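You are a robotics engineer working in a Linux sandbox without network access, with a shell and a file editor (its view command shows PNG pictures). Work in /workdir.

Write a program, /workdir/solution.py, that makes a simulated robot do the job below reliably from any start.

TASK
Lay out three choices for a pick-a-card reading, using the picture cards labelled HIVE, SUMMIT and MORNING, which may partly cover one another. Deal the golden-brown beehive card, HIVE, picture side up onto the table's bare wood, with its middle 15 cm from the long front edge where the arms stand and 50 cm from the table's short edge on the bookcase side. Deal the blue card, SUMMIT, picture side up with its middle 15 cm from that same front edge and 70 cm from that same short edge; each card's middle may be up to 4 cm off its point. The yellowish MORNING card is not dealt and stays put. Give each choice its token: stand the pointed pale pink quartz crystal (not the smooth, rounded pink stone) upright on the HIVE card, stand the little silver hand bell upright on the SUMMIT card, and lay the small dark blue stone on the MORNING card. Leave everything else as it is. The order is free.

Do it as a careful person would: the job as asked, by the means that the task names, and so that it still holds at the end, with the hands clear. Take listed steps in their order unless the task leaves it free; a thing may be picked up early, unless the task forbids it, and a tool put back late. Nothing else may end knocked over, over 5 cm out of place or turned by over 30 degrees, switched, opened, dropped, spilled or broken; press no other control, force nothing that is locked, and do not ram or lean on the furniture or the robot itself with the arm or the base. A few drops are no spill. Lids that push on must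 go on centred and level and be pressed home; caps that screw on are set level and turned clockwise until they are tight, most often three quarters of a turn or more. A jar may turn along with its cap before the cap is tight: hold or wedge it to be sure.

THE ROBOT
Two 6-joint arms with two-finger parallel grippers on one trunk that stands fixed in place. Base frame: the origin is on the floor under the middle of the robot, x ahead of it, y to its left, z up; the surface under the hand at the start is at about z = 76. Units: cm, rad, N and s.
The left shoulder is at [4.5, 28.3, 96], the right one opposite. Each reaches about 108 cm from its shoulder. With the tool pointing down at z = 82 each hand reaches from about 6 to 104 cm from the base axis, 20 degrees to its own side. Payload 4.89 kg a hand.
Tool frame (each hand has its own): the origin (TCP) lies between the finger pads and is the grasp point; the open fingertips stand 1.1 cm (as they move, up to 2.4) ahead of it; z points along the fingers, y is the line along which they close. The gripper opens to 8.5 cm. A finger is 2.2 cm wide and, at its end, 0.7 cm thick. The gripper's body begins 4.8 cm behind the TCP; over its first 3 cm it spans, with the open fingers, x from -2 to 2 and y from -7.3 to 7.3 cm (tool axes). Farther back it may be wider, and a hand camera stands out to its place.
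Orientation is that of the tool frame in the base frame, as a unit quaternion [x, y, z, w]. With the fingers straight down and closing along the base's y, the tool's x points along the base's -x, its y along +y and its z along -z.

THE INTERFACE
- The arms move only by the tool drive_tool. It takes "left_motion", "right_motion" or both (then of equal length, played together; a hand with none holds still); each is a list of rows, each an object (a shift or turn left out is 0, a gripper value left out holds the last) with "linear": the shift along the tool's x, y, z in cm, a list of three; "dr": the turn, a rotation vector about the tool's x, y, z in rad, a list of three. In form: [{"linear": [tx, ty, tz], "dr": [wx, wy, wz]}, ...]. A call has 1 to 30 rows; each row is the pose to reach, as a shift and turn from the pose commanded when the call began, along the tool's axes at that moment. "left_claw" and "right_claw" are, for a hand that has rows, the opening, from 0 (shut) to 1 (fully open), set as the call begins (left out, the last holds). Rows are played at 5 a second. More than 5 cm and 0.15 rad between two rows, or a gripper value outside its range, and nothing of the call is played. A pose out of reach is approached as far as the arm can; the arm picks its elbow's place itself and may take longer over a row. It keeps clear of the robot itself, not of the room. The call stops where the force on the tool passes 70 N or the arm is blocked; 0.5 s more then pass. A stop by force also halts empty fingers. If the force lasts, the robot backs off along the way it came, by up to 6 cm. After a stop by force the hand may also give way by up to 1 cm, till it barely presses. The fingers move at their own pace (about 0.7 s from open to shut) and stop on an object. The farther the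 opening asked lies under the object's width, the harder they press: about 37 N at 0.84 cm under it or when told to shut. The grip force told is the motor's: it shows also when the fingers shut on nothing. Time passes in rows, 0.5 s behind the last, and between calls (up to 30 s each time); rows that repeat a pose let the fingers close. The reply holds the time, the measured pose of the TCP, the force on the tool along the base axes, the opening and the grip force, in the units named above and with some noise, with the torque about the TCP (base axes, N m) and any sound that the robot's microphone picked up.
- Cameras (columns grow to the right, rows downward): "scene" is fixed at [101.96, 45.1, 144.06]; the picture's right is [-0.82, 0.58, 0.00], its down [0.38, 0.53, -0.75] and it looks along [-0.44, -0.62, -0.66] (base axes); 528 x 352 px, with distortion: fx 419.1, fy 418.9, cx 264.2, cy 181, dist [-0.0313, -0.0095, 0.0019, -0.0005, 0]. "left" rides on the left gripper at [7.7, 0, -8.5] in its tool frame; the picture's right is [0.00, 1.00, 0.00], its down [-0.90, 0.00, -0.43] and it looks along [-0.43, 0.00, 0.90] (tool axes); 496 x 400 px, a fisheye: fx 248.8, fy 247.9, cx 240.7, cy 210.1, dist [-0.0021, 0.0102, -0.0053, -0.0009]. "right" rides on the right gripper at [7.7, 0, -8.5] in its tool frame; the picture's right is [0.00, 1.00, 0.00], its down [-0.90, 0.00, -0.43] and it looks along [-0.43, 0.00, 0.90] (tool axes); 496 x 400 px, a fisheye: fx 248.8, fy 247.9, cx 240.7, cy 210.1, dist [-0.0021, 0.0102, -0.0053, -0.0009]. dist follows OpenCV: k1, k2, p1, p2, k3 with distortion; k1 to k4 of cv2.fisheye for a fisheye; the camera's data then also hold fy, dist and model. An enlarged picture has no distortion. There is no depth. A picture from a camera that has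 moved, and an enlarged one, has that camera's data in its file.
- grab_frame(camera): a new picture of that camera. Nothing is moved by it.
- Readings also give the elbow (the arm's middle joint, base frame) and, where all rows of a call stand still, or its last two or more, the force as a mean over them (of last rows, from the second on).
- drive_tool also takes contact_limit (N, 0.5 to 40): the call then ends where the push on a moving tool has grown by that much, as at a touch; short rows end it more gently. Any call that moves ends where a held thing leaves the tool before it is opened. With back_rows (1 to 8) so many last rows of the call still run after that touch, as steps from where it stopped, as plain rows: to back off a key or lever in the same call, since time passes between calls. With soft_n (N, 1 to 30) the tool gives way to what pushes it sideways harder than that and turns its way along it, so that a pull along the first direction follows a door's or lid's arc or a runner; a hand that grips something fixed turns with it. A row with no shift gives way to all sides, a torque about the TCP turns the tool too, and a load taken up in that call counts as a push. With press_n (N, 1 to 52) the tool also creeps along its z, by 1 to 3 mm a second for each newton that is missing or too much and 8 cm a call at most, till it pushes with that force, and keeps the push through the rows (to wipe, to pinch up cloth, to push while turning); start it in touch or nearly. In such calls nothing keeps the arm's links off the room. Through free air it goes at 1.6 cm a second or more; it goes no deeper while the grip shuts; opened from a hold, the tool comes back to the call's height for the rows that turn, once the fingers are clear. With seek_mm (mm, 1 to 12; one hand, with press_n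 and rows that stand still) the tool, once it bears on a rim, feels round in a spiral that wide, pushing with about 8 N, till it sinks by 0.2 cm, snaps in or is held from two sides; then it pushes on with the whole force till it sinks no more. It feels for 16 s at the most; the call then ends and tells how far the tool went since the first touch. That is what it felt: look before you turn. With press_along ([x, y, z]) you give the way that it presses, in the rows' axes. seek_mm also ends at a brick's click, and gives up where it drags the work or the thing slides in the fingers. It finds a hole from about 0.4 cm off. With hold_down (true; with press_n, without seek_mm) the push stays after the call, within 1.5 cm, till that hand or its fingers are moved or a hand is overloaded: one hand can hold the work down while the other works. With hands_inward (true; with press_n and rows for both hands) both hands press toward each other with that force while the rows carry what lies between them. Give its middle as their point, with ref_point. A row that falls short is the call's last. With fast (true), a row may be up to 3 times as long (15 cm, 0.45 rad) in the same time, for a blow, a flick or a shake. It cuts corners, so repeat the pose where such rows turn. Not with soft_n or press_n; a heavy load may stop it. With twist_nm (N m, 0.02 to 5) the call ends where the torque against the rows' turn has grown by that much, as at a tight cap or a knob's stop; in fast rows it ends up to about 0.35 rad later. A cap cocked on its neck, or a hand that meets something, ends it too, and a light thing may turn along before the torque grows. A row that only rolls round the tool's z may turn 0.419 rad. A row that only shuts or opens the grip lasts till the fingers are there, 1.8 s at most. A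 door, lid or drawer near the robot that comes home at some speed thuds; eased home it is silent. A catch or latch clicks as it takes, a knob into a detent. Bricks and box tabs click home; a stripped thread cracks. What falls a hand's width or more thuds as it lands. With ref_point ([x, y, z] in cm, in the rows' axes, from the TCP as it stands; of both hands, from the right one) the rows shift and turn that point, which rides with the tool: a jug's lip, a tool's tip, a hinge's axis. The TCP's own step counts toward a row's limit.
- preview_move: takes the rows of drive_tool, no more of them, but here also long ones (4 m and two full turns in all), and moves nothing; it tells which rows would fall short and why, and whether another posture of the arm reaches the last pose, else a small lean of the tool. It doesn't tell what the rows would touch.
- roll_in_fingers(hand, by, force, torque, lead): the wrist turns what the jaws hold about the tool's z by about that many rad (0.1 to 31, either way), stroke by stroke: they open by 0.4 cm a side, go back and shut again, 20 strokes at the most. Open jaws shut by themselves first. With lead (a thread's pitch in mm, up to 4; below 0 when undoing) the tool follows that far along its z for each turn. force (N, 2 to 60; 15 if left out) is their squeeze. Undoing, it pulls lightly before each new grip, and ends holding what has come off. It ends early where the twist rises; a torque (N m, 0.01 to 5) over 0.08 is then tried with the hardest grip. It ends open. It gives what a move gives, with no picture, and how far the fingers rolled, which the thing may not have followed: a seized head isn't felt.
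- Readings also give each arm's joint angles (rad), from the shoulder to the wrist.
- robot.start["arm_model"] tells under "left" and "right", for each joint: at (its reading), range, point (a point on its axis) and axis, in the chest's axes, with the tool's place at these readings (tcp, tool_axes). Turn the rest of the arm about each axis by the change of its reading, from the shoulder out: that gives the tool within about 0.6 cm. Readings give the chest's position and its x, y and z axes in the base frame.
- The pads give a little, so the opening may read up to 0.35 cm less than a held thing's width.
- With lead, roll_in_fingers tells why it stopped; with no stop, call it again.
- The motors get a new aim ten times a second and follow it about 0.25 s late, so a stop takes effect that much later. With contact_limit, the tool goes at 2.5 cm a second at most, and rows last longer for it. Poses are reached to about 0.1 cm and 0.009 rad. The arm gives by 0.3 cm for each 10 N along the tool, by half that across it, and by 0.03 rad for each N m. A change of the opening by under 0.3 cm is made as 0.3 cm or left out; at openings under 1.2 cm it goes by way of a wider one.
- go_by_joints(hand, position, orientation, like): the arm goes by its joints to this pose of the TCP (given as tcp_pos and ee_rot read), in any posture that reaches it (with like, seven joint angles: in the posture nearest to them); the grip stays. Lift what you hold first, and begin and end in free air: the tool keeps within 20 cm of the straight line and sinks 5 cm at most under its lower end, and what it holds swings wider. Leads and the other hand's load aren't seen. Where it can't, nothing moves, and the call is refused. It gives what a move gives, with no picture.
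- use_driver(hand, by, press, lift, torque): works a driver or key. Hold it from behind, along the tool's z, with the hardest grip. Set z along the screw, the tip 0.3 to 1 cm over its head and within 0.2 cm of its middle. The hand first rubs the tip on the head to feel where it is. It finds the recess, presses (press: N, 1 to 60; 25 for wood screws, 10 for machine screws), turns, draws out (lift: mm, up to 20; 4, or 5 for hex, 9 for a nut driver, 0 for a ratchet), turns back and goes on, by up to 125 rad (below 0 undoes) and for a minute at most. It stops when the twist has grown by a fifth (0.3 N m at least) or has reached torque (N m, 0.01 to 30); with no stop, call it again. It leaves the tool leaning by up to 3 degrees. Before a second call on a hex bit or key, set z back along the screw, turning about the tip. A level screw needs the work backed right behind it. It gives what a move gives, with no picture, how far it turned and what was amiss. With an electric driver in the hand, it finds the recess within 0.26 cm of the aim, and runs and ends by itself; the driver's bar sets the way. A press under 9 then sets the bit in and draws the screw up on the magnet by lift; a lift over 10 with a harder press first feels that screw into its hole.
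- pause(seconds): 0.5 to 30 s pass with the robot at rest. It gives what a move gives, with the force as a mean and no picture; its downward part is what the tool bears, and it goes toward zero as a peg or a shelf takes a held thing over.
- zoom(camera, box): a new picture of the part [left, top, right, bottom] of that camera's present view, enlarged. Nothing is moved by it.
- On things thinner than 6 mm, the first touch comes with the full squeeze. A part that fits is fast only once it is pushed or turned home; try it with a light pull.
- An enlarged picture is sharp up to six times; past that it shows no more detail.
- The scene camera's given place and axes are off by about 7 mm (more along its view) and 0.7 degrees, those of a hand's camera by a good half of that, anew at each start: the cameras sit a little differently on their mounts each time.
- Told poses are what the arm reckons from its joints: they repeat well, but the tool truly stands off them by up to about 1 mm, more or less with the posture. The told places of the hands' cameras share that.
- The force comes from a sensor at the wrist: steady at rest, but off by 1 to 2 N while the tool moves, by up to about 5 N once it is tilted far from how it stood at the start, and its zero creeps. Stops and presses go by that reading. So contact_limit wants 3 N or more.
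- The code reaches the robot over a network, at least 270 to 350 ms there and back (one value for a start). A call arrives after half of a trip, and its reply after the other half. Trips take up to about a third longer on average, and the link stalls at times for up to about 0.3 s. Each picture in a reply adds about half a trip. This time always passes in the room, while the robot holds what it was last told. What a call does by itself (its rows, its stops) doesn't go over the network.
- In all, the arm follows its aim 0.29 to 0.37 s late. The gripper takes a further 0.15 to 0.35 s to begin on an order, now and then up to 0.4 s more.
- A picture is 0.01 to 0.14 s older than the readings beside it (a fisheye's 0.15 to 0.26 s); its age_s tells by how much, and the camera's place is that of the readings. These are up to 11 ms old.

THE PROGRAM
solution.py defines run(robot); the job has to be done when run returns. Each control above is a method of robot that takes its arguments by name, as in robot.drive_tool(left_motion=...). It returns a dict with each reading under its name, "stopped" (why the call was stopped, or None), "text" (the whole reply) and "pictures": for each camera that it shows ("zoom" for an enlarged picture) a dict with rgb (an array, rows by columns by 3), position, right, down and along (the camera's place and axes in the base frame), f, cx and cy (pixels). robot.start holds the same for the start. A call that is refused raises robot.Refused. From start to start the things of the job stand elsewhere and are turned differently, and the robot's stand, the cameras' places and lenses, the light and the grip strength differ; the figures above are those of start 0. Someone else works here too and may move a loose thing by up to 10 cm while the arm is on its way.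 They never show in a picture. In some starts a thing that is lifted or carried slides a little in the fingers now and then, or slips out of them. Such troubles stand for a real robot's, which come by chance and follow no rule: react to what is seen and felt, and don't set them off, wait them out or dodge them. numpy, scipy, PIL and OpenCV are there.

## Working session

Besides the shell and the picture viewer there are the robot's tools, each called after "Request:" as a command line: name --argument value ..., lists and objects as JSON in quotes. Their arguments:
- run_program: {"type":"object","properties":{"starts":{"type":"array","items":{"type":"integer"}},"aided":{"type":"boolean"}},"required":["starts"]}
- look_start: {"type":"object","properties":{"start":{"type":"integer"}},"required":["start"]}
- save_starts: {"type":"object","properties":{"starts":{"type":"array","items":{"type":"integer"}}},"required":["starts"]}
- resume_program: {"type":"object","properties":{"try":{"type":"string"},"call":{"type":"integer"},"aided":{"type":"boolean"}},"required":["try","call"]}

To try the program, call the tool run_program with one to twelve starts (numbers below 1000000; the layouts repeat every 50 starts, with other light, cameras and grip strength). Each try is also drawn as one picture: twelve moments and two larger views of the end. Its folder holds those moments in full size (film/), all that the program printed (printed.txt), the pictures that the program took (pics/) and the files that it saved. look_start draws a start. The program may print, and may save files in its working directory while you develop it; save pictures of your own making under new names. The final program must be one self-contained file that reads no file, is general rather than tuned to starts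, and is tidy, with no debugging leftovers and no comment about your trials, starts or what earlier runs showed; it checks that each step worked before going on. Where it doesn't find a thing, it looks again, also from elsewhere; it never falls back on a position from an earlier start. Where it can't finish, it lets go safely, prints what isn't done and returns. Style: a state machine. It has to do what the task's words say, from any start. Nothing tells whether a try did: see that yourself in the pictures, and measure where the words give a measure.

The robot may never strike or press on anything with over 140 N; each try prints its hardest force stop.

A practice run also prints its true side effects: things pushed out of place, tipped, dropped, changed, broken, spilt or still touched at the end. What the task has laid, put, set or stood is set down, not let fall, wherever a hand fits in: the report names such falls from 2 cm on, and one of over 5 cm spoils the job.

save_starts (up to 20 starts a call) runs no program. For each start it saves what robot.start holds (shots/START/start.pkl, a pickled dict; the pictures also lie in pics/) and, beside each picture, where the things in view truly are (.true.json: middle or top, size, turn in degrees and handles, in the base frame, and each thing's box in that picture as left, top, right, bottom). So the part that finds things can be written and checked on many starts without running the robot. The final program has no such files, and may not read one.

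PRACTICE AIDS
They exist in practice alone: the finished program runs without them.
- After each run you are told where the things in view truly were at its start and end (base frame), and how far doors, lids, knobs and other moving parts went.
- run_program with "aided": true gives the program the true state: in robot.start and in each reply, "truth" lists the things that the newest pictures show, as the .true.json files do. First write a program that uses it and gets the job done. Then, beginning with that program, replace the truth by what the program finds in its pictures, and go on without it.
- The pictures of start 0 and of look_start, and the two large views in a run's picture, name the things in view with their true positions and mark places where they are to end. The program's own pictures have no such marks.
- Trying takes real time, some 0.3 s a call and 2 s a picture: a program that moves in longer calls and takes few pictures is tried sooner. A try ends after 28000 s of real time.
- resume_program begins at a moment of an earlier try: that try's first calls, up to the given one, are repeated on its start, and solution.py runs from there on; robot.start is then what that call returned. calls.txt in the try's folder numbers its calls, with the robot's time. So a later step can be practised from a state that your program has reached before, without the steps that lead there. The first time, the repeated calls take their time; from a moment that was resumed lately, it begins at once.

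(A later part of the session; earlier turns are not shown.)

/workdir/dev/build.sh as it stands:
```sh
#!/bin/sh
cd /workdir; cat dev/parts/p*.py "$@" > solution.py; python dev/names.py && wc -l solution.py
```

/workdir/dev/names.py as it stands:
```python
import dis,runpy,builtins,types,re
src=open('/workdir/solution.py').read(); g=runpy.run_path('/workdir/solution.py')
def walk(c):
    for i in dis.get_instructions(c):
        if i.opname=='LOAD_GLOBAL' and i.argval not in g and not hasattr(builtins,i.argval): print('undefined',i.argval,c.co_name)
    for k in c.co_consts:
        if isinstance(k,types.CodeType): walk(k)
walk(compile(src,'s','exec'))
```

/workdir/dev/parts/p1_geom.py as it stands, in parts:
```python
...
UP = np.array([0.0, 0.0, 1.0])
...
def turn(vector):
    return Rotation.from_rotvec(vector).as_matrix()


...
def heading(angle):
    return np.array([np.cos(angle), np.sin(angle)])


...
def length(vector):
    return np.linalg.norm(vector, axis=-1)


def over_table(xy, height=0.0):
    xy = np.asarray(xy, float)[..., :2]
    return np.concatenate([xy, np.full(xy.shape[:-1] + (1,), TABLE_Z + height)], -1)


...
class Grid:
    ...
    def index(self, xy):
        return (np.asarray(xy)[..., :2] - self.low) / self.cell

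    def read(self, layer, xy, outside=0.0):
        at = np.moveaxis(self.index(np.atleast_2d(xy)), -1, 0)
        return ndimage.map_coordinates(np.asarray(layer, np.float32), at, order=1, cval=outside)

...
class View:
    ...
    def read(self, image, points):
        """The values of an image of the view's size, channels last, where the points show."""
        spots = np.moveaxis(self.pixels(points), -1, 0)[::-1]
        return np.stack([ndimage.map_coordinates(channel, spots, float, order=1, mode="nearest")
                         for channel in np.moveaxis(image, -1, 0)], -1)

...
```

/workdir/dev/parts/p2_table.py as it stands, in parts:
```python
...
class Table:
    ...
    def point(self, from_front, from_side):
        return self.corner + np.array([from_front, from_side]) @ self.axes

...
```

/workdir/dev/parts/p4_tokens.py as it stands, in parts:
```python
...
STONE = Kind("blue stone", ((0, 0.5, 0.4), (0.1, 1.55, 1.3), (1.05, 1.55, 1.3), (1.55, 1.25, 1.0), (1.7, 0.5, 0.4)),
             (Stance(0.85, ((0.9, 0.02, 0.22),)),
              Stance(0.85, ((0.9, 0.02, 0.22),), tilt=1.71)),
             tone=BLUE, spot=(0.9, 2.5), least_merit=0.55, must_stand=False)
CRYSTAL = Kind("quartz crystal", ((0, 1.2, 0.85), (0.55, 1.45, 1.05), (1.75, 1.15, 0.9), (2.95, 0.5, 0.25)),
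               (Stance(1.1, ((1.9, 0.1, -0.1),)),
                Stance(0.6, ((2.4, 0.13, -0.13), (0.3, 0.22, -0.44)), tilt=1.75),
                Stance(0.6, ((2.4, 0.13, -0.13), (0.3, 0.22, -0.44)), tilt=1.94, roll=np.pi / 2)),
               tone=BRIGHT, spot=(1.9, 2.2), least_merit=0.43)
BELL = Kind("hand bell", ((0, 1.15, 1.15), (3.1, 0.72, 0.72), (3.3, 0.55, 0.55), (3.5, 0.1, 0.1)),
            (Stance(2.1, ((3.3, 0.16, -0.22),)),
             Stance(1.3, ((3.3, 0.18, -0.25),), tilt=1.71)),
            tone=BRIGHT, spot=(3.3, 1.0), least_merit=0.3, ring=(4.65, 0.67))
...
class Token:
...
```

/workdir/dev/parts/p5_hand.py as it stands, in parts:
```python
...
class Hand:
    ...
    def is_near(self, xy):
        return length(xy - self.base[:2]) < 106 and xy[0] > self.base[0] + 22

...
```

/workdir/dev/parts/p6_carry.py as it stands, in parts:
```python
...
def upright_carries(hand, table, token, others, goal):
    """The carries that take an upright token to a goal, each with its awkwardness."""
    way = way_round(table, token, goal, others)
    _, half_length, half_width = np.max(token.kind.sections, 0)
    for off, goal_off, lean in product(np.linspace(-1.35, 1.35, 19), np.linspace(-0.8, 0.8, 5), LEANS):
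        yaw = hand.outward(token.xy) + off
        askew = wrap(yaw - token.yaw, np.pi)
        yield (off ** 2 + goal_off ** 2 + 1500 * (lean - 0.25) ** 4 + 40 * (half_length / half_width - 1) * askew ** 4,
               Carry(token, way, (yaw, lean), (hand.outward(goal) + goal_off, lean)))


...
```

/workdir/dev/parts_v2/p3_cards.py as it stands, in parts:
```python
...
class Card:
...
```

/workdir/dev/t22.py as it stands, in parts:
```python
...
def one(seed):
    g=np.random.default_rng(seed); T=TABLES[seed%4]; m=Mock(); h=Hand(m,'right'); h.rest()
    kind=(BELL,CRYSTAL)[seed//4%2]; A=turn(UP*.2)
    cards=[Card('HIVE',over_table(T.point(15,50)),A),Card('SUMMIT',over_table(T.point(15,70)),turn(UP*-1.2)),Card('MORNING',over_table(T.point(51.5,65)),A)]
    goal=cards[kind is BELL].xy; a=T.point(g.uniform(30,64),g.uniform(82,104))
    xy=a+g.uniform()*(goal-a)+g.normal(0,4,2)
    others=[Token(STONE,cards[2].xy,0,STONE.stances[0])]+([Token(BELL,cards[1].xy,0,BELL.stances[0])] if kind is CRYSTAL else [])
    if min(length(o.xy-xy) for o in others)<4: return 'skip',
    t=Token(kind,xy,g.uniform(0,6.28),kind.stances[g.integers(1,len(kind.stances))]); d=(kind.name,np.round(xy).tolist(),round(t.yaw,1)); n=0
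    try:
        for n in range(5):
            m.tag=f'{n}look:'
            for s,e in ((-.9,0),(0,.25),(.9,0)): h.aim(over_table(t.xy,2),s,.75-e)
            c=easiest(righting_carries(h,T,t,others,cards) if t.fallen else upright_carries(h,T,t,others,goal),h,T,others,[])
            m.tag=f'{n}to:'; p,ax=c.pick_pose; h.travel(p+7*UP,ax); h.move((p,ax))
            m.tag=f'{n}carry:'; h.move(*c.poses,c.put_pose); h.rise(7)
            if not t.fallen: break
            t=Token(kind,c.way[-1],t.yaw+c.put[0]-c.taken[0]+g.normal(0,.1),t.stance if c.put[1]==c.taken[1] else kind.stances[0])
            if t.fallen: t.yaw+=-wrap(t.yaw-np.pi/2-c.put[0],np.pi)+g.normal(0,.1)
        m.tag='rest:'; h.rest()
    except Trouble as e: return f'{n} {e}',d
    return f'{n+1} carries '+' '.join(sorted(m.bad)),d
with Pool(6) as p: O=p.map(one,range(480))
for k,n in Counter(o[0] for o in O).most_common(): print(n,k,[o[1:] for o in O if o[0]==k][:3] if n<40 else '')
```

```bash
cd /workdir; head -6 runs/026_start73/log.txt | cut -c1-250; grep '##' runs/026_start73/log.txt | tail -n +3 | grep -v '## card\|route\|stone\|bell' | cut -c4-110 | sed 's/^tok //' | tr '\n' '|'; grep -B8 'did not close' runs/026_start73/log.txt | cut -c1-200; ls runs/026_start73/*.pkl | grep 'crystal\|hover' | sed 's/.*\///' | tr '\n' ' '
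```

```text
## before [0.037, 0.387, 0.0, 1.403, 1.791, 1.571, 0.037]
  1 r 629.4 [46.93, -20.42, 106.01] F [0.8, -0.9, 0.5] gap 8.52 0.1  right hand out of reach, approached as far as the arm can: row 1 (row 1: joint 6 at its end (1 is at the shoulder); short by 0.1 cm and 0.105 rad)
  2 r 630.8 [46.93, -20.42, 106.01] F [0.8, -1.0, 0.7] gap 8.52 0.1 
## after [-0.695, -0.183, 0.0, 1.897, 1.712, 1.573, -0.695] [ 46.05 -58.04 107.99] t: 636.2
left_tcp_pos: [45.89, 57.97, 108.13]
left_ee_rot: [-0.004, 1.0, 0.003, -0.001]
table [35.0, 75.0] [1.0, 0.0] 27.75 140.0|crystal [97.7, -49.5] yaw 0.99 up r 4.0 s 0.33 m 0.26|crystal [87.3, 19.4] yaw 2.3 up r 4.0 s 0.39 m 0.12|crystal [86.3, -26.0] yaw 3.15 up r 4.0 s 0.36 m -0.18|crystal [93.2, -58.1] yaw 2.65 up r 4.0 s 0.57 m 0.04|crystal [102.0, -56.2] yaw 1.4 up r 4.0 s 0.31 m 0.23|crystal [47.1, -20.4] yaw 2.12 LYING r 4.0 s 0.71 m 0.59|carry [0.55, -1.1] [0.4, 0.6] [-0.4, 0.0, 1.96] near 0.0|hovertok crystal d 0.03 m 0.46|grip 2.56 2.34|PRINT CARRY_TOKEN: the quartz crystal slipped|crystal [48.7, -24.9] yaw 2.12 LYING r 4.0 s 0.81 m 0.71|carry [0.55, -1.1] [0.8, 0.6] [-0.4, 0.0, 1.96] near 0.0|hovertok crystal d 0.09 m 0.58|grip 2.72 2.38|touch True 2.58 gap 2.72|crystal [48.4, -24.4] yaw 2.67 up r 4.0 s 0.73 m 0.71|carry [-0.21, 0.3] [0.99, 0.3] [0.2, 0.0, 1.8] near 0.0|hovertok crystal d 0.10 m 0.68|grip 0.0 2.92|PRINT PICK_TOKEN: the fingers did not close on the quartz crystal|crystal [50.7, -20.3] yaw 1.6 LYING r 4.0 s 0.40 m 0.08|crystal [51.3, -20.1] yaw -0.76 up r 11.0 s 0.69 m 0.67|crystal [51.2, -20.1] yaw -0.67 up r 4.0 s 0.72 m 0.69|carry [-0.3, 0.3] [0.99, 0.3] [0.2, 0.0, 1.8] near 0.0|hovertok crystal d 0.08 m 0.64|grip 1.92 2.89|touch True 2.95 gap 1.92|crystal [50.3, 24.8] yaw 0.53 up r 4.0 s 0.70 m 0.65|crystal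 [50.3, 24.8] yaw 0.54 up r 4.0 s 0.71 m 0.66|PRINT The reading is laid out.|## tok crystal [48.4, -24.4] yaw 2.67 up r 4.0 s 0.73 m 0.71
## route [48.4, -24.4] [38.8, 6.2] [50.3, 24.8]
## carry [-0.21, 0.3] [0.99, 0.3] [0.2, 0.0, 1.8] near 0.0
  160 r 1045.5 [48.05, -24.37, 85.87] F [-0.2, 0.1, 1.4] gap 4.68 0.1 
## hovertok crystal d 0.10 m 0.68
  162 r 1050.5 [48.06, -24.31, 78.91] F [-0.4, -0.3, 1.3] gap 4.68 0.0 
  163 r 1053.5 [48.06, -24.31, 78.92] F [-0.2, -0.6, 1.2] gap 0.0 23.5 
## grip 0.0 2.92
## PRINT PICK_TOKEN: the fingers did not close on the quartz crystal
v0037_re_crystal.pkl v0039_re_crystal.pkl v0041_re_crystal.pkl v0043_re_crystal.pkl v0045_re_crystal.pkl v0047_re_crystal.pkl v0049_re_crystal.pkl v0051_re_crystal.pkl v0053_re_crystal.pkl v0055_re_crystal.pkl v0057_re_crystal.pkl v0059_re_crystal.pkl v0061_re_crystal.pkl v0063_re_crystal.pkl v0065_re_crystal.pkl v0067_re_crystal.pkl v0069_re_crystal.pkl v0071_re_crystal.pkl v0127_re_hover.pkl v0137_re_crystal.pkl v0139_re_crystal.pkl v0141_re_crystal.pkl v0143_re_hover.pkl v0155_re_crystal.pkl v0157_re_crystal.pkl v0159_re_crystal.pkl v0161_re_hover.pkl v0169_re_crystal.pkl v0171_re_crystal.pkl v0173_re_crystal.pkl v0175_re_crystal.pkl v0177_re_crystal.pkl v0179_re_crystal.pkl v0181_re_crystal.pkl v0183_re_crystal.pkl v0185_re_crystal.pkl v0187_re_hover.pkl v0200_re_crystal.pkl v0202_re_crystal.pkl v0204_re_crystal.pkl v0212_re_crystal.pkl v0214_re_crystal.pkl v0216_re_crystal.pkl 
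```

```bash
cd /workdir && dev/build.sh && cd dev && python - <<'EOF'
s=open('t22.py').read()
i=s.index("    kind=(BELL"); j=s.index("    try:\n        for n")
s=s[:i]+'''    kind=(BELL,CRYSTAL,STONE)[seed//4%3]; A=turn(UP*.2)
    cards=[Card('HIVE',over_table(T.point(15,50)),A),Card('SUMMIT',over_table(T.point(15,70)),turn(UP*-1.2)),Card('MORNING',over_table(T.point(51.5,65)),A)]
    goal=cards[(CRYSTAL,BELL,STONE).index(kind)].xy; rnd=lambda:T.point(g.uniform(24,68),g.uniform(78,104))
    mk=lambda k,xy:Token(k,xy,g.uniform(0,6.28),k.stances[0])
    if kind is STONE: xy=T.point(g.uniform(2,32),g.uniform(55,125)); others=[mk(BELL,rnd()),mk(CRYSTAL,rnd())]
    elif kind is BELL: xy=rnd(); others=[mk(STONE,cards[2].xy),mk(CRYSTAL,xy+g.uniform(4,9)*heading(g.uniform(0,6.28)))]
    else: xy=rnd(); others=[mk(STONE,cards[2].xy),mk(BELL,cards[1].xy)]
    if min(length(o.xy-xy) for o in others)<4: return 'skip',
    t=mk(kind,xy); d=(kind.name,np.round(xy).tolist(),np.round(others[1].xy-xy,1).tolist()); n=0
    if not h.is_near(xy): return 'not near',d
'''+s[j:]
open('t23.py','w').write(s.replace('range(480)','range(720)').replace('[:3] if','[:8] if'))
EOF
time python t23.py | cut -c1-600
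```

```text
1314 solution.py
710 1 carries  
7 0 the token cannot be gripped where it is [(('quartz crystal', [104.0, -5.0], [-48.7, 9.8]),), (('hand bell', [106.0, -11.0], [1.1, -5.0]),), (('quartz crystal', [105.0, -5.0], [-49.5, 9.9]),), (('blue stone', [35.0, -36.0], [38.2, 9.6]),), (('blue stone', [36.0, -39.0], [31.5, 4.5]),), (('quartz crystal', [107.0, -18.0], [-51.8, 22.4]),), (('blue stone', [36.0, -41.0], [43.8, 17.9]),)]
2 not near [(('quartz crystal', [108.0, -9.0], [-52.3, 14.2]),), (('hand bell', [108.0, -12.0], [-4.5, 3.3]),)]
1 skip [()]
real	1m6.470s
user	1m50.652s
sys	0m2.167s
```

```bash
cd /workdir && sed -i 's/np.linspace(-1.35, 1.35, 19)/np.linspace(-2.4, 2.4, 33)/' dev/parts/p6_carry.py && dev/build.sh && cd dev && sed 's/kind=(BELL,CRYSTAL,STONE)\[seed\/\/4%3\]/kind=STONE/; s/g.uniform(2,32),g.uniform(55,125)/g.uniform(1,10),g.uniform(90,125)/; s/range(720)/range(240)/' t23.py > t24.py && python t24.py | cut -c1-600; python t23.py | cut -c1-600
```

```text
1314 solution.py
239 1 carries  
1 1 carries 0to:far [(('blue stone', [32.0, -29.0], [59.6, 16.8]),)]
713 1 carries  
4 0 the token cannot be gripped where it is [(('quartz crystal', [104.0, -5.0], [-48.7, 9.8]),), (('hand bell', [106.0, -11.0], [1.1, -5.0]),), (('quartz crystal', [105.0, -5.0], [-49.5, 9.9]),), (('quartz crystal', [107.0, -18.0], [-51.8, 22.4]),)]
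2 not near [(('quartz crystal', [108.0, -9.0], [-52.3, 14.2]),), (('hand bell', [108.0, -12.0], [-4.5, 3.3]),)]
1 skip [()]
```

```bash
cd /workdir && dev/build.sh dev/shim.py
```

```text
1372 solution.py
```

Request:
run_program --starts '[73,200,301,402,503,604,705,808,909,1013,1125,1222]'

```text
start 73: the program ran to its end; ended at 966 s after 328 calls; force stops 0; side effects: none; picture: runs/027_start73/film.png
truly, at the start (base frame, cm): hive card middle [84.6, 13.1, 76.8], its own corners [[76.4, 15.7, 77.1], [79.2, 6.5, 76.3], [92.8, 10.5, 76.4], [90.0, 19.8, 77.1]], 100% lying open; bare table edge top [48.5, 5.0, 76.0], turned -90.0 degrees; summit card middle [85.9, 12.3, 76.6], its own corners [[79.9, 18.5, 77.2], [82.3, 4.5, 76.1], [91.9, 6.2, 76.1], [89.4, 20.1, 77.1]], 100% lying open; quartz crystal middle [77.9, -14.2, 77.5], turned 62.0 degrees; hand bell middle [77.0, -28.2, 78.8], turned 169.0 degrees; blue stone middle [59.2, -11.4, 76.8], turned -57.0 degrees; morning card middle [87.0, 10.1, 76.1], its own corners [[79.1, 13.6, 76.0], [80.9, 4.0, 76.1], [94.8, 6.6, 76.0], [93.1, 16.1, 76.0]], 100% lying open; trust card middle [72.0, -37.6, 76.9], its own corners [[64.8, -32.9, 76.8], [65.0, -42.6, 76.8], [79.2, -42.3, 76.9], [79.0, -32.6, 76.9]], 100% lying open; moss card middle [72.0, -37.5, 76.8], its own corners [[64.8, -32.8, 76.8], [65.0, -42.5, 76.8], [79.2, -42.2, 76.8], [79.0, -32.5, 76.8]], 100% lying open; breeze card middle [72.0, -37.5, 76.8], its own corners [[64.7, -32.9, 76.7], [65.0, -42.6, 76.7], [79.2, -42.2, 76.7], [78.9, -32.5, 76.7]], 100% lying open; orchard card middle [72.0, -37.5, 76.7], its own corners [[64.8, -32.8, 76.7], [65.0, -42.5, 76.7], [79.2, -42.2, 76.7], [79.0, -32.5, 76.7]],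 100% lying open; gate card middle [72.0, -37.5, 76.7], its own corners [[64.9, -32.8, 76.6], [65.0, -42.5, 76.6], [79.2, -42.3, 76.6], [79.1, -32.6, 76.6]], 100% lying open; nest card middle [72.0, -37.5, 76.5], its own corners [[64.8, -32.8, 76.5], [65.0, -42.5, 76.5], [79.2, -42.2, 76.5], [79.0, -32.5, 76.5]], 100% lying open; ember card middle [71.9, -37.5, 76.5], its own corners [[64.7, -32.8, 76.4], [64.9, -42.5, 76.4], [79.1, -42.2, 76.5], [78.9, -32.5, 76.4]], 100% lying open; path card middle [72.0, -37.6, 76.3], its own corners [[64.8, -32.9, 76.3], [65.1, -42.6, 76.3], [79.3, -42.2, 76.3], [79.0, -32.5, 76.3]], 100% lying open; frost card middle [72.0, -37.5, 76.3], its own corners [[64.8, -32.7, 76.2], [65.0, -42.4, 76.2], [79.2, -42.2, 76.2], [79.0, -32.5, 76.2]], 100% lying open
truly, at the end (base frame, cm): hive card middle [50.4, 24.8, 76.0], its own corners [[43.5, 29.9, 76.0], [43.2, 20.2, 76.0], [57.4, 19.7, 76.0], [57.7, 29.4, 76.0]], 100% lying open; bare table edge top [48.5, 5.0, 76.0], turned -90.0 degrees; summit card middle [50.4, 4.7, 76.0], its own corners [[43.9, 10.3, 76.0], [47.6, -3.4, 76.0], [56.9, -0.9, 76.0], [53.2, 12.8, 76.0]], 100% lying open; quartz crystal middle [50.3, 24.9, 77.6], turned 47.0 degrees; hand bell middle [50.3, 4.8, 78.8], turned -78.0 degrees; blue stone middle [86.9, 10.0, 76.9], turned -127.0 degrees; morning card middle [87.0, 10.1, 76.0], its own corners [[79.1, 13.6, 76.0], [80.9, 4.0, 76.1], [94.8, 6.6, 76.0], [93.1, 16.1, 76.0]], 100% lying open; renewal card middle [71.9, 59.9, 76.2], its own corners [[65.2, 65.3, 76.1], [64.5, 55.6, 76.1], [78.6, 54.5, 76.1], [79.4, 64.2, 76.1]], 100% lying open; bloom card middle [72.0, 59.9, 76.1], its own corners [[65.3, 65.3, 76.1], [64.6, 55.7, 76.1], [78.7, 54.5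, 76.1], [79.5, 64.2, 76.1]], 100% lying open; pink stone middle [73.0, 59.9, 77.0], turned -74.0 degrees; marbled listen card middle [72.5, -51.5, 76.1], its own corners [[64.9, -47.4, 76.0], [65.9, -57.1, 76.0], [80.1, -55.6, 76.0], [79.0, -46.0, 76.0]], 100% lying open; shelter card middle [71.4, 46.1, 76.2], its own corners [[64.0, 50.5, 76.1], [64.6, 40.8, 76.1], [78.8, 41.7, 76.1], [78.2, 51.4, 76.1]], 100% lying open; purple stone middle [72.5, 46.0, 77.0], turned 145.0 degrees; rain card middle [71.5, 45.9, 76.1], its own corners [[64.1, 50.3, 76.1], [64.7, 40.6, 76.1], [78.9, 41.6, 76.1], [78.2, 51.3, 76.1]], 100% lying open
truly, parts that move: lighter trigger slides from 0 (shut) to 9 (open) mm: -0 at the start, -0 to -0 on the way, -0 at the end
CARRY_TOKEN: the quartz crystal slipped
CARRY_TOKEN: the quartz crystal slipped
CARRY_TOKEN: the quartz crystal slipped
The reading is laid out.

start 200: the program ran to its end; ended at 699 s after 247 calls; force stops 0; side effects: none; picture: runs/027_start200/film.png
truly, at the start (base frame, cm): hive card middle [84.6, 8.1, 76.8], its own corners [[76.4, 10.7, 77.1], [79.2, 1.5, 76.3], [92.8, 5.5, 76.4], [90.0, 14.8, 77.1]], 100% lying open; bare table edge top [48.5, 0.0, 76.0], turned -90.0 degrees; summit card middle [85.9, 7.3, 76.6], its own corners [[79.9, 13.5, 77.2], [82.3, -0.5, 76.1], [91.9, 1.2, 76.1], [89.4, 15.1, 77.1]], 100% lying open; quartz crystal middle [73.0, -17.7, 77.5], turned -16.0 degrees; hand bell middle [91.4, -18.6, 78.8], turned -11.0 degrees; blue stone middle [45.4, -17.2, 76.8], turned -6.0 degrees; morning card middle [87.0, 5.1, 76.1], its own corners [[79.1, 8.6, 76.0], [80.9, -1.0, 76.1], [94.8, 1.6, 76.0], [93.1, 11.1, 76.0]], 100% lying open; purple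 stone middle [72.5, 41.0, 77.0], turned 145.0 degrees; rain card middle [71.5, 40.9, 76.1], its own corners [[64.1, 45.3, 76.1], [64.7, 35.6, 76.1], [78.9, 36.6, 76.1], [78.2, 46.3, 76.1]], 100% lying open; shelter card middle [71.4, 41.1, 76.2], its own corners [[64.0, 45.5, 76.1], [64.6, 35.8, 76.1], [78.8, 36.7, 76.1], [78.2, 46.4, 76.1]], 100% lying open; bottle cap middle [90.1, 21.4, 83.5], turned -70.0 degrees; mint oil bottle middle [90.1, 21.4, 80.0], turned -70.0 degrees; jasper chip middle [86.7, 19.7, 76.3], turned -70.0 degrees; bottle cap middle [92.2, 15.0, 83.5], turned -56.0 degrees; white tealight middle [87.5, 33.0, 76.7], turned -90.0 degrees; trust card middle [72.0, -42.6, 76.9], its own corners [[64.8, -37.9, 76.8], [65.0, -47.6, 76.8], [79.2, -47.3, 76.9], [79.0, -37.6, 76.9]], 100% lying open
truly, at the end (base frame, cm): hive card middle [50.5, 19.9, 76.0], its own corners [[44.1, 25.6, 76.0], [42.8, 16.0, 76.0], [56.9, 14.2, 76.0], [58.1, 23.8, 76.0]], 100% lying open; bare table edge top [48.5, 0.0, 76.0], turned -90.0 degrees; summit card middle [50.4, -0.2, 76.0], its own corners [[43.4, 4.9, 76.0], [48.1, -8.5, 76.0], [57.3, -5.3, 76.0], [52.6, 8.1, 76.0]], 100% lying open; quartz crystal middle [50.3, 19.9, 77.6], turned 34.0 degrees; hand bell middle [50.3, 0.1, 78.8], turned 15.0 degrees; blue stone middle [86.8, 5.1, 76.9], turned -114.0 degrees; morning card middle [87.0, 5.1, 76.0], its own corners [[79.1, 8.6, 76.0], [80.9, -1.0, 76.1], [94.8, 1.6, 76.0], [93.1, 11.1, 76.0]], 100% lying open; renewal card middle [71.9, 54.9, 76.2], its own corners [[65.2, 60.3, 76.1], [64.5, 50.6, 76.1], [78.6, 49.5, 76.1], [79.4, 59.2, 76.1]], 100% lying open; bloom card middle [72.0, 54.9, 76.1], its own corners [[65.3, 60.3, 76.1], [64.5, 50.7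, 76.1], [78.7, 49.5, 76.1], [79.5, 59.2, 76.1]], 100% lying open; pink stone middle [73.0, 54.9, 77.0], turned -74.0 degrees; thaw card middle [72.0, 54.9, 76.0], its own corners [[65.3, 60.4, 76.0], [64.5, 50.7, 76.0], [78.7, 49.5, 76.0], [79.5, 59.2, 76.0]], 100% lying open; marbled listen card middle [72.5, -56.5, 76.1], its own corners [[64.9, -52.4, 76.0], [65.9, -62.1, 76.0], [80.1, -60.6, 76.0], [79.0, -51.0, 76.0]], 100% lying open; trust card middle [72.0, -42.6, 76.9], its own corners [[64.8, -37.9, 76.8], [65.0, -47.6, 76.8], [79.2, -47.3, 76.9], [79.0, -37.6, 76.9]], 100% lying open; moss card middle [72.0, -42.5, 76.8], its own corners [[64.8, -37.8, 76.8], [65.0, -47.5, 76.8], [79.2, -47.2, 76.8], [79.0, -37.5, 76.8]], 100% lying open; gate card middle [72.0, -42.5, 76.7], its own corners [[64.9, -37.8, 76.6], [65.0, -47.5, 76.6], [79.2, -47.3, 76.6], [79.1, -37.6, 76.6]], 100% lying open; nest card middle [72.0, -42.5, 76.5], its own corners [[64.8, -37.8, 76.5], [65.0, -47.5, 76.5], [79.2, -47.2, 76.5], [79.0, -37.5, 76.5]], 100% lying open
truly, parts that move: lighter trigger slides from 0 (shut) to 9 (open) mm: -0 at the start, -0 to -0 on the way, -0 at the end
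The reading is laid out.

start 301: the program ran to its end; ended at 690 s after 243 calls; force stops 0; side effects: none; picture: runs/027_start301/film.png
truly, at the start (base frame, cm): hive card middle [89.6, 13.1, 76.8], its own corners [[81.4, 15.7, 77.1], [84.2, 6.5, 76.3], [97.8, 10.5, 76.4], [95.0, 19.8, 77.1]], 100% lying open; bare table edge top [53.5, 5.0, 76.0], turned -90.0 degrees; summit card middle [90.9, 12.3, 76.6], its own corners [[84.9, 18.5, 77.2], [87.3, 4.5, 76.1], [96.9, 6.2, 76.1], [94.4, 20.1, 77.1]], 100% lying open; quartz crystal middle [85.2, -27.4, 77.5], turned -9.0 degrees; hand bell middle [74.4, -17.9, 78.8], turned -97.0 degrees; blue stone middle [50.8, -12.3, 76.8], turned 141.0 degrees; morning card middle [92.0, 10.1, 76.1], its own corners [[84.1, 13.6, 76.0], [85.9, 4.0, 76.1], [99.8, 6.6, 76.0], [98.1, 16.1, 76.0]], 100% lying open; trust card middle [77.0, -37.6, 76.9], its own corners [[69.8, -32.9, 76.8], [70.0, -42.6, 76.8], [84.2, -42.3, 76.9], [84.0, -32.6, 76.9]], 100% lying open; moss card middle [77.0, -37.5, 76.8], its own corners [[69.8, -32.8, 76.8], [70.0, -42.5, 76.8], [84.2, -42.2, 76.8], [84.0, -32.5, 76.8]], 100% lying open; breeze card middle [77.0, -37.5, 76.8], its own corners [[69.7, -32.9, 76.7], [70.0, -42.6, 76.7], [84.2, -42.2, 76.7], [83.9, -32.5, 76.7]], 100% lying open; orchard card middle [77.0, -37.5, 76.7], its own corners [[69.8, -32.8, 76.7], [70.0, -42.5, 76.7], [84.2, -42.2, 76.7], [84.0, -32.5, 76.7]], 100% lying open; ember card middle [76.9, -37.5, 76.5], its own corners [[69.7, -32.8, 76.4], [69.9, -42.5, 76.4], [84.1, -42.2, 76.5], [83.9, -32.5, 76.4]], 100% lying open; nest card middle [77.0, -37.5, 76.5], its own corners [[69.8, -32.8, 76.5], [70.0, -42.5, 76.5], [84.2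, -42.2, 76.5], [84.0, -32.5, 76.5]], 100% lying open; frost card middle [77.0, -37.5, 76.3], its own corners [[69.8, -32.7, 76.2], [70.0, -42.4, 76.2], [84.2, -42.2, 76.2], [84.0, -32.5, 76.2]], 100% lying open; harvest card middle [77.0, -37.5, 76.1], its own corners [[69.8, -32.8, 76.1], [70.0, -42.5, 76.1], [84.2, -42.2, 76.1], [84.0, -32.5, 76.1]], 100% lying open; rain card middle [76.5, 45.9, 76.1], its own corners [[69.1, 50.3, 76.1], [69.7, 40.6, 76.1], [83.9, 41.6, 76.1], [83.2, 51.3, 76.1]], 100% lying open
truly, at the end (base frame, cm): hive card middle [55.2, 24.7, 76.0], its own corners [[46.8, 26.3, 76.0], [50.6, 17.4, 76.0], [63.7, 23.0, 76.0], [59.8, 31.9, 76.0]], 100% lying open; bare table edge top [53.5, 5.0, 76.0], turned -90.0 degrees; summit card middle [55.2, 4.6, 76.0], its own corners [[48.4, 9.8, 76.0], [52.8, -3.7, 76.0], [62.0, -0.6, 76.0], [57.6, 12.9, 76.0]], 100% lying open; quartz crystal middle [55.0, 24.4, 77.6], turned 73.0 degrees; hand bell middle [55.7, 2.8, 78.8], turned -100.0 degrees; blue stone middle [91.9, 10.1, 76.9], turned 50.0 degrees; morning card middle [91.9, 10.2, 76.0], its own corners [[84.1, 13.7, 76.0], [85.8, 4.1, 76.1], [99.8, 6.7, 76.0], [98.1, 16.2, 76.0]], 100% lying open; renewal card middle [76.9, 59.9, 76.2], its own corners [[70.2, 65.3, 76.1], [69.5, 55.6, 76.1], [83.6, 54.5, 76.1], [84.4, 64.2, 76.1]], 100% lying open; bloom card middle [77.0, 59.9, 76.1], its own corners [[70.3, 65.3, 76.1], [69.6, 55.7, 76.1], [83.7, 54.5, 76.1], [84.5, 64.2, 76.1]], 100% lying open; thaw card middle [77.0, 59.9, 76.0], its own corners [[70.3, 65.4, 76.0], [69.5, 55.7, 76.0], [83.7, 54.5, 76.0], [84.5, 64.2, 76.0]], 100% lying open; pink stone middle [78.0, 59.9, 77.0], turned -74.0 degrees
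truly, parts that move: lighter trigger slides from 0 (shut) to 9 (open) mm: -0 at the start, -0 to -0 on the way, -0 at the end
CARRY_TOKEN: the hand bell slipped
The reading is laid out.

start 402: the program ran to its end; ended at 678 s after 241 calls; force stops 0; side effects: none; picture: runs/027_start402/film.png
truly, at the start (base frame, cm): hive card middle [89.6, 8.1, 76.8], its own corners [[81.4, 10.7, 77.1], [84.2, 1.5, 76.3], [97.8, 5.6, 76.4], [95.0, 14.8, 77.1]], 100% lying open; bare table edge top [53.5, 0.0, 76.0], turned -90.0 degrees; summit card middle [90.9, 7.3, 76.6], its own corners [[84.9, 13.5, 77.2], [87.3, -0.5, 76.1], [96.9, 1.2, 76.1], [94.4, 15.2, 77.1]], 100% lying open; quartz crystal middle [101.7, -27.2, 77.5], turned 71.0 degrees; hand bell middle [74.9, -23.8, 78.8], turned -82.0 degrees; blue stone middle [57.7, -44.3, 76.8], turned -174.0 degrees; morning card middle [92.0, 5.1, 76.1], its own corners [[84.1, 8.6, 76.0], [85.9, -1.0, 76.1], [99.8, 1.6, 76.0], [98.1, 11.1, 76.0]], 100% lying open; trust card middle [77.0, -42.6, 76.9], its own corners [[69.8, -37.9, 76.8], [70.0, -47.5, 76.8], [84.2, -47.3, 76.9], [84.0, -37.6, 76.9]], 100% lying open; moss card middle [77.0, -42.5, 76.8], its own corners [[69.8, -37.8, 76.8], [70.0, -47.5, 76.8], [84.2, -47.2, 76.8], [84.0, -37.5, 76.8]], 100% lying open; breeze card middle [77.0, -42.5, 76.8], its own corners [[69.7, -37.9, 76.7], [70.0, -47.5, 76.7], [84.2, -47.1, 76.7], [83.9, -37.5, 76.7]], 100% lying open; orchard card middle [77.0, -42.5, 76.7], its own corners [[69.8, -37.8, 76.7], [70.0, -47.5, 76.7], [84.2, -47.2, 76.7], [84.0, -37.5, 76.7]], 100% lying open; tide card middle [77.0, -42.5, 76.6], its own corners [[69.8, -37.8, 76.6], [70.0, -47.5, 76.6],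 [84.2, -47.2, 76.6], [84.0, -37.5, 76.6]], 100% lying open; nest card middle [77.0, -42.5, 76.5], its own corners [[69.8, -37.8, 76.5], [70.0, -47.5, 76.5], [84.2, -47.2, 76.5], [84.0, -37.5, 76.5]], 100% lying open; ember card middle [76.9, -42.5, 76.5], its own corners [[69.8, -37.7, 76.4], [69.9, -47.4, 76.4], [84.1, -47.2, 76.5], [84.0, -37.5, 76.4]], 100% lying open; frost card middle [77.0, -42.5, 76.3], its own corners [[69.8, -37.7, 76.2], [70.0, -47.4, 76.2], [84.2, -47.2, 76.2], [84.0, -37.5, 76.2]], 100% lying open; harvest card middle [77.0, -42.5, 76.1], its own corners [[69.8, -37.8, 76.1], [70.1, -47.5, 76.1], [84.2, -47.2, 76.1], [84.0, -37.5, 76.1]], 100% lying open
truly, at the end (base frame, cm): hive card middle [55.3, 19.6, 76.0], its own corners [[47.5, 23.2, 76.0], [49.2, 13.6, 76.0], [63.1, 16.1, 76.0], [61.4, 25.6, 76.0]], 100% lying open; bare table edge top [53.5, 0.0, 76.0], turned -90.0 degrees; summit card middle [55.2, -0.4, 76.0], its own corners [[47.8, 3.9, 76.0], [54.0, -8.9, 76.0], [62.7, -4.7, 76.0], [56.5, 8.1, 76.0]], 100% lying open; quartz crystal middle [55.2, 19.7, 77.6], turned 71.0 degrees; hand bell middle [55.2, -0.1, 78.8], turned -59.0 degrees; blue stone middle [91.8, 5.3, 76.9], turned -21.0 degrees; morning card middle [92.0, 5.3, 76.0], its own corners [[84.1, 8.7, 76.0], [85.9, -0.8, 76.1], [99.9, 1.9, 76.0], [98.0, 11.4, 76.0]], 100% lying open; renewal card middle [76.9, 54.9, 76.2], its own corners [[70.2, 60.3, 76.1], [69.5, 50.6, 76.1], [83.6, 49.5, 76.1], [84.4, 59.2, 76.1]], 100% lying open; bloom card middle [77.0, 54.9, 76.1], its own corners [[70.3, 60.3, 76.1], [69.5, 50.7, 76.1], [83.7, 49.5, 76.1], [84.5, 59.2, 76.1]], 100% lying open; thaw card middle [77.0, 55.0, 76.0], its own corners [[70.3, 60.4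, 76.0], [69.5, 50.7, 76.0], [83.6, 49.5, 76.0], [84.5, 59.2, 76.0]], 100% lying open; marbled listen card middle [77.5, -56.5, 76.1], its own corners [[69.9, -52.4, 76.0], [70.9, -62.1, 76.0], [85.1, -60.6, 76.0], [84.1, -50.9, 76.0]], 100% lying open; pink stone middle [78.0, 55.0, 77.0], turned -74.0 degrees
truly, parts that move: lighter trigger slides from 0 (shut) to 9 (open) mm: -0 at the start, -0 to -0 on the way, -0 at the end
The reading is laid out.

start 503: the program ran to its end; ended at 686 s after 241 calls; force stops 0; side effects: none; picture: runs/027_start503/film.png
truly, at the start (base frame, cm): hive card middle [84.6, 13.1, 76.8], its own corners [[76.4, 15.7, 77.1], [79.2, 6.5, 76.3], [92.8, 10.5, 76.4], [90.0, 19.8, 77.1]], 100% lying open; bare table edge top [48.5, 5.0, 76.0], turned -90.0 degrees; summit card middle [85.9, 12.3, 76.6], its own corners [[79.9, 18.5, 77.2], [82.3, 4.5, 76.1], [91.9, 6.2, 76.1], [89.4, 20.1, 77.1]], 100% lying open; quartz crystal middle [88.6, -4.2, 77.5], turned -134.0 degrees; hand bell middle [72.6, -14.7, 78.8], turned 80.0 degrees; blue stone middle [59.0, -4.2, 76.8], turned 37.0 degrees; morning card middle [87.0, 10.1, 76.1], its own corners [[79.1, 13.6, 76.0], [80.9, 4.0, 76.1], [94.8, 6.6, 76.0], [93.1, 16.1, 76.0]], 100% lying open; purple stone middle [72.5, 46.0, 77.0], turned 145.0 degrees; shelter card middle [71.4, 46.1, 76.2], its own corners [[64.0, 50.5, 76.1], [64.6, 40.8, 76.1], [78.8, 41.7, 76.1], [78.2, 51.4, 76.1]], 100% lying open; rain card middle [71.5, 45.9, 76.1], its own corners [[64.1, 50.3, 76.1], [64.7, 40.6, 76.1], [78.9, 41.6, 76.1], [78.2, 51.3, 76.1]], 100% lying open; marbled begin card middle [71.4, 0.9, 76.1], its own corners [[65.5, 7.1, 76.0], [63.4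, -2.4, 76.0], [77.3, -5.4, 76.0], [79.3, 4.1, 76.1]], 100% lying open; trust card middle [72.0, -37.6, 76.9], its own corners [[64.8, -32.9, 76.8], [65.0, -42.6, 76.8], [79.2, -42.3, 76.9], [79.0, -32.6, 76.9]], 100% lying open; moss card middle [72.0, -37.5, 76.8], its own corners [[64.8, -32.8, 76.8], [65.0, -42.5, 76.8], [79.2, -42.2, 76.8], [79.0, -32.5, 76.8]], 100% lying open; marbled breathe card middle [74.4, 2.3, 76.0], its own corners [[66.7, 6.1, 76.0], [68.1, -3.5, 76.0], [82.1, -1.5, 76.0], [80.7, 8.1, 76.0]], 100% lying open; tide card middle [72.0, -37.5, 76.6], its own corners [[64.8, -32.8, 76.6], [65.0, -42.5, 76.6], [79.2, -42.2, 76.6], [79.0, -32.5, 76.6]], 100% lying open; ember card middle [71.9, -37.5, 76.5], its own corners [[64.7, -32.8, 76.4], [64.9, -42.5, 76.4], [79.1, -42.2, 76.5], [78.9, -32.5, 76.4]], 100% lying open
truly, at the end (base frame, cm): hive card middle [50.3, 24.9, 76.0], its own corners [[42.0, 27.3, 76.0], [45.0, 18.1, 76.0], [58.5, 22.5, 76.0], [55.5, 31.7, 76.0]], 100% lying open; bare table edge top [48.5, 5.0, 76.0], turned -90.0 degrees; summit card middle [50.3, 4.9, 76.0], its own corners [[43.5, 10.1, 76.0], [47.8, -3.4, 76.0], [57.1, -0.4, 76.0], [52.7, 13.1, 76.0]], 100% lying open; quartz crystal middle [50.4, 25.0, 77.6], turned -150.0 degrees; hand bell middle [50.2, 4.8, 78.8], turned 105.0 degrees; blue stone middle [87.0, 10.0, 76.9], turned 33.0 degrees; morning card middle [87.0, 10.1, 76.0], its own corners [[79.1, 13.6, 76.0], [80.8, 4.1, 76.1], [94.8, 6.5, 76.0], [93.1, 16.1, 76.0]], 100% lying open; renewal card middle [71.9, 59.9, 76.2], its own corners [[65.2, 65.3, 76.1], [64.5, 55.6, 76.1], [78.6, 54.5, 76.1], [79.4, 64.2, 76.1]], 100% lying open; bloom card middle [72.0, 59.9, 76.1], its own corners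 [[65.3, 65.3, 76.1], [64.6, 55.7, 76.1], [78.7, 54.5, 76.1], [79.5, 64.2, 76.1]], 100% lying open; pink stone middle [73.0, 59.9, 77.0], turned -74.0 degrees; marbled listen card middle [72.5, -51.5, 76.1], its own corners [[64.9, -47.4, 76.0], [65.9, -57.1, 76.0], [80.1, -55.6, 76.0], [79.0, -46.0, 76.0]], 100% lying open; shelter card middle [71.4, 46.1, 76.2], its own corners [[64.0, 50.5, 76.1], [64.6, 40.8, 76.1], [78.8, 41.7, 76.1], [78.2, 51.4, 76.1]], 100% lying open; purple stone middle [72.5, 46.0, 77.0], turned 145.0 degrees; rain card middle [71.5, 45.9, 76.1], its own corners [[64.1, 50.3, 76.1], [64.7, 40.6, 76.1], [78.9, 41.6, 76.1], [78.2, 51.3, 76.1]], 100% lying open
truly, parts that move: lighter trigger slides from 0 (shut) to 9 (open) mm: -0 at the start, -0 to -0 on the way, -0 at the end
The reading is laid out.

start 604: the program ran to its end; ended at 4426 s after 1476 calls; force stops 0; side effects: quartz tipped; picture: runs/027_start604/film.png
truly, at the start (base frame, cm): hive card middle [79.6, 13.1, 76.8], its own corners [[71.4, 15.7, 77.1], [74.2, 6.5, 76.3], [87.8, 10.5, 76.4], [85.0, 19.8, 77.1]], 100% lying open; bare table edge top [43.5, 5.0, 76.0], turned -90.0 degrees; summit card middle [80.9, 12.3, 76.6], its own corners [[74.9, 18.5, 77.2], [77.3, 4.5, 76.1], [86.9, 6.2, 76.1], [84.4, 20.1, 77.1]], 100% lying open; quartz crystal middle [72.4, -14.4, 77.5], turned 6.0 degrees; hand bell middle [65.3, -15.5, 78.8], turned -95.0 degrees; blue stone middle [45.0, -34.8, 76.8], turned 34.0 degrees; morning card middle [82.0, 10.1, 76.1], its own corners [[74.1, 13.6, 76.0], [75.9, 4.0, 76.1], [89.8, 6.6, 76.0], [88.1, 16.1, 76.0]], 100% lying open; trust card middle [67.0, -37.6, 76.9], its own corners [[59.8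, -32.9, 76.8], [60.0, -42.6, 76.8], [74.2, -42.3, 76.9], [74.0, -32.6, 76.9]], 100% lying open; moss card middle [67.0, -37.5, 76.8], its own corners [[59.8, -32.8, 76.8], [60.0, -42.5, 76.8], [74.2, -42.2, 76.8], [74.0, -32.5, 76.8]], 100% lying open; breeze card middle [67.0, -37.5, 76.8], its own corners [[59.7, -32.9, 76.7], [60.0, -42.6, 76.7], [74.2, -42.2, 76.7], [73.9, -32.5, 76.7]], 100% lying open; orchard card middle [67.0, -37.5, 76.7], its own corners [[59.8, -32.8, 76.7], [60.0, -42.5, 76.7], [74.2, -42.2, 76.7], [74.0, -32.5, 76.7]], 100% lying open; nest card middle [67.0, -37.5, 76.5], its own corners [[59.8, -32.8, 76.5], [60.0, -42.5, 76.5], [74.2, -42.2, 76.5], [74.0, -32.5, 76.5]], 100% lying open; ember card middle [66.9, -37.5, 76.5], its own corners [[59.7, -32.8, 76.4], [59.9, -42.4, 76.4], [74.1, -42.2, 76.5], [73.9, -32.5, 76.4]], 100% lying open; frost card middle [67.0, -37.5, 76.3], its own corners [[59.8, -32.7, 76.2], [60.0, -42.4, 76.2], [74.2, -42.2, 76.2], [74.0, -32.5, 76.2]], 100% lying open; harvest card middle [67.0, -37.5, 76.1], its own corners [[59.8, -32.8, 76.1], [60.0, -42.5, 76.1], [74.2, -42.2, 76.1], [74.0, -32.5, 76.1]], 100% lying open; purple stone middle [67.5, 46.0, 77.0], turned 145.0 degrees
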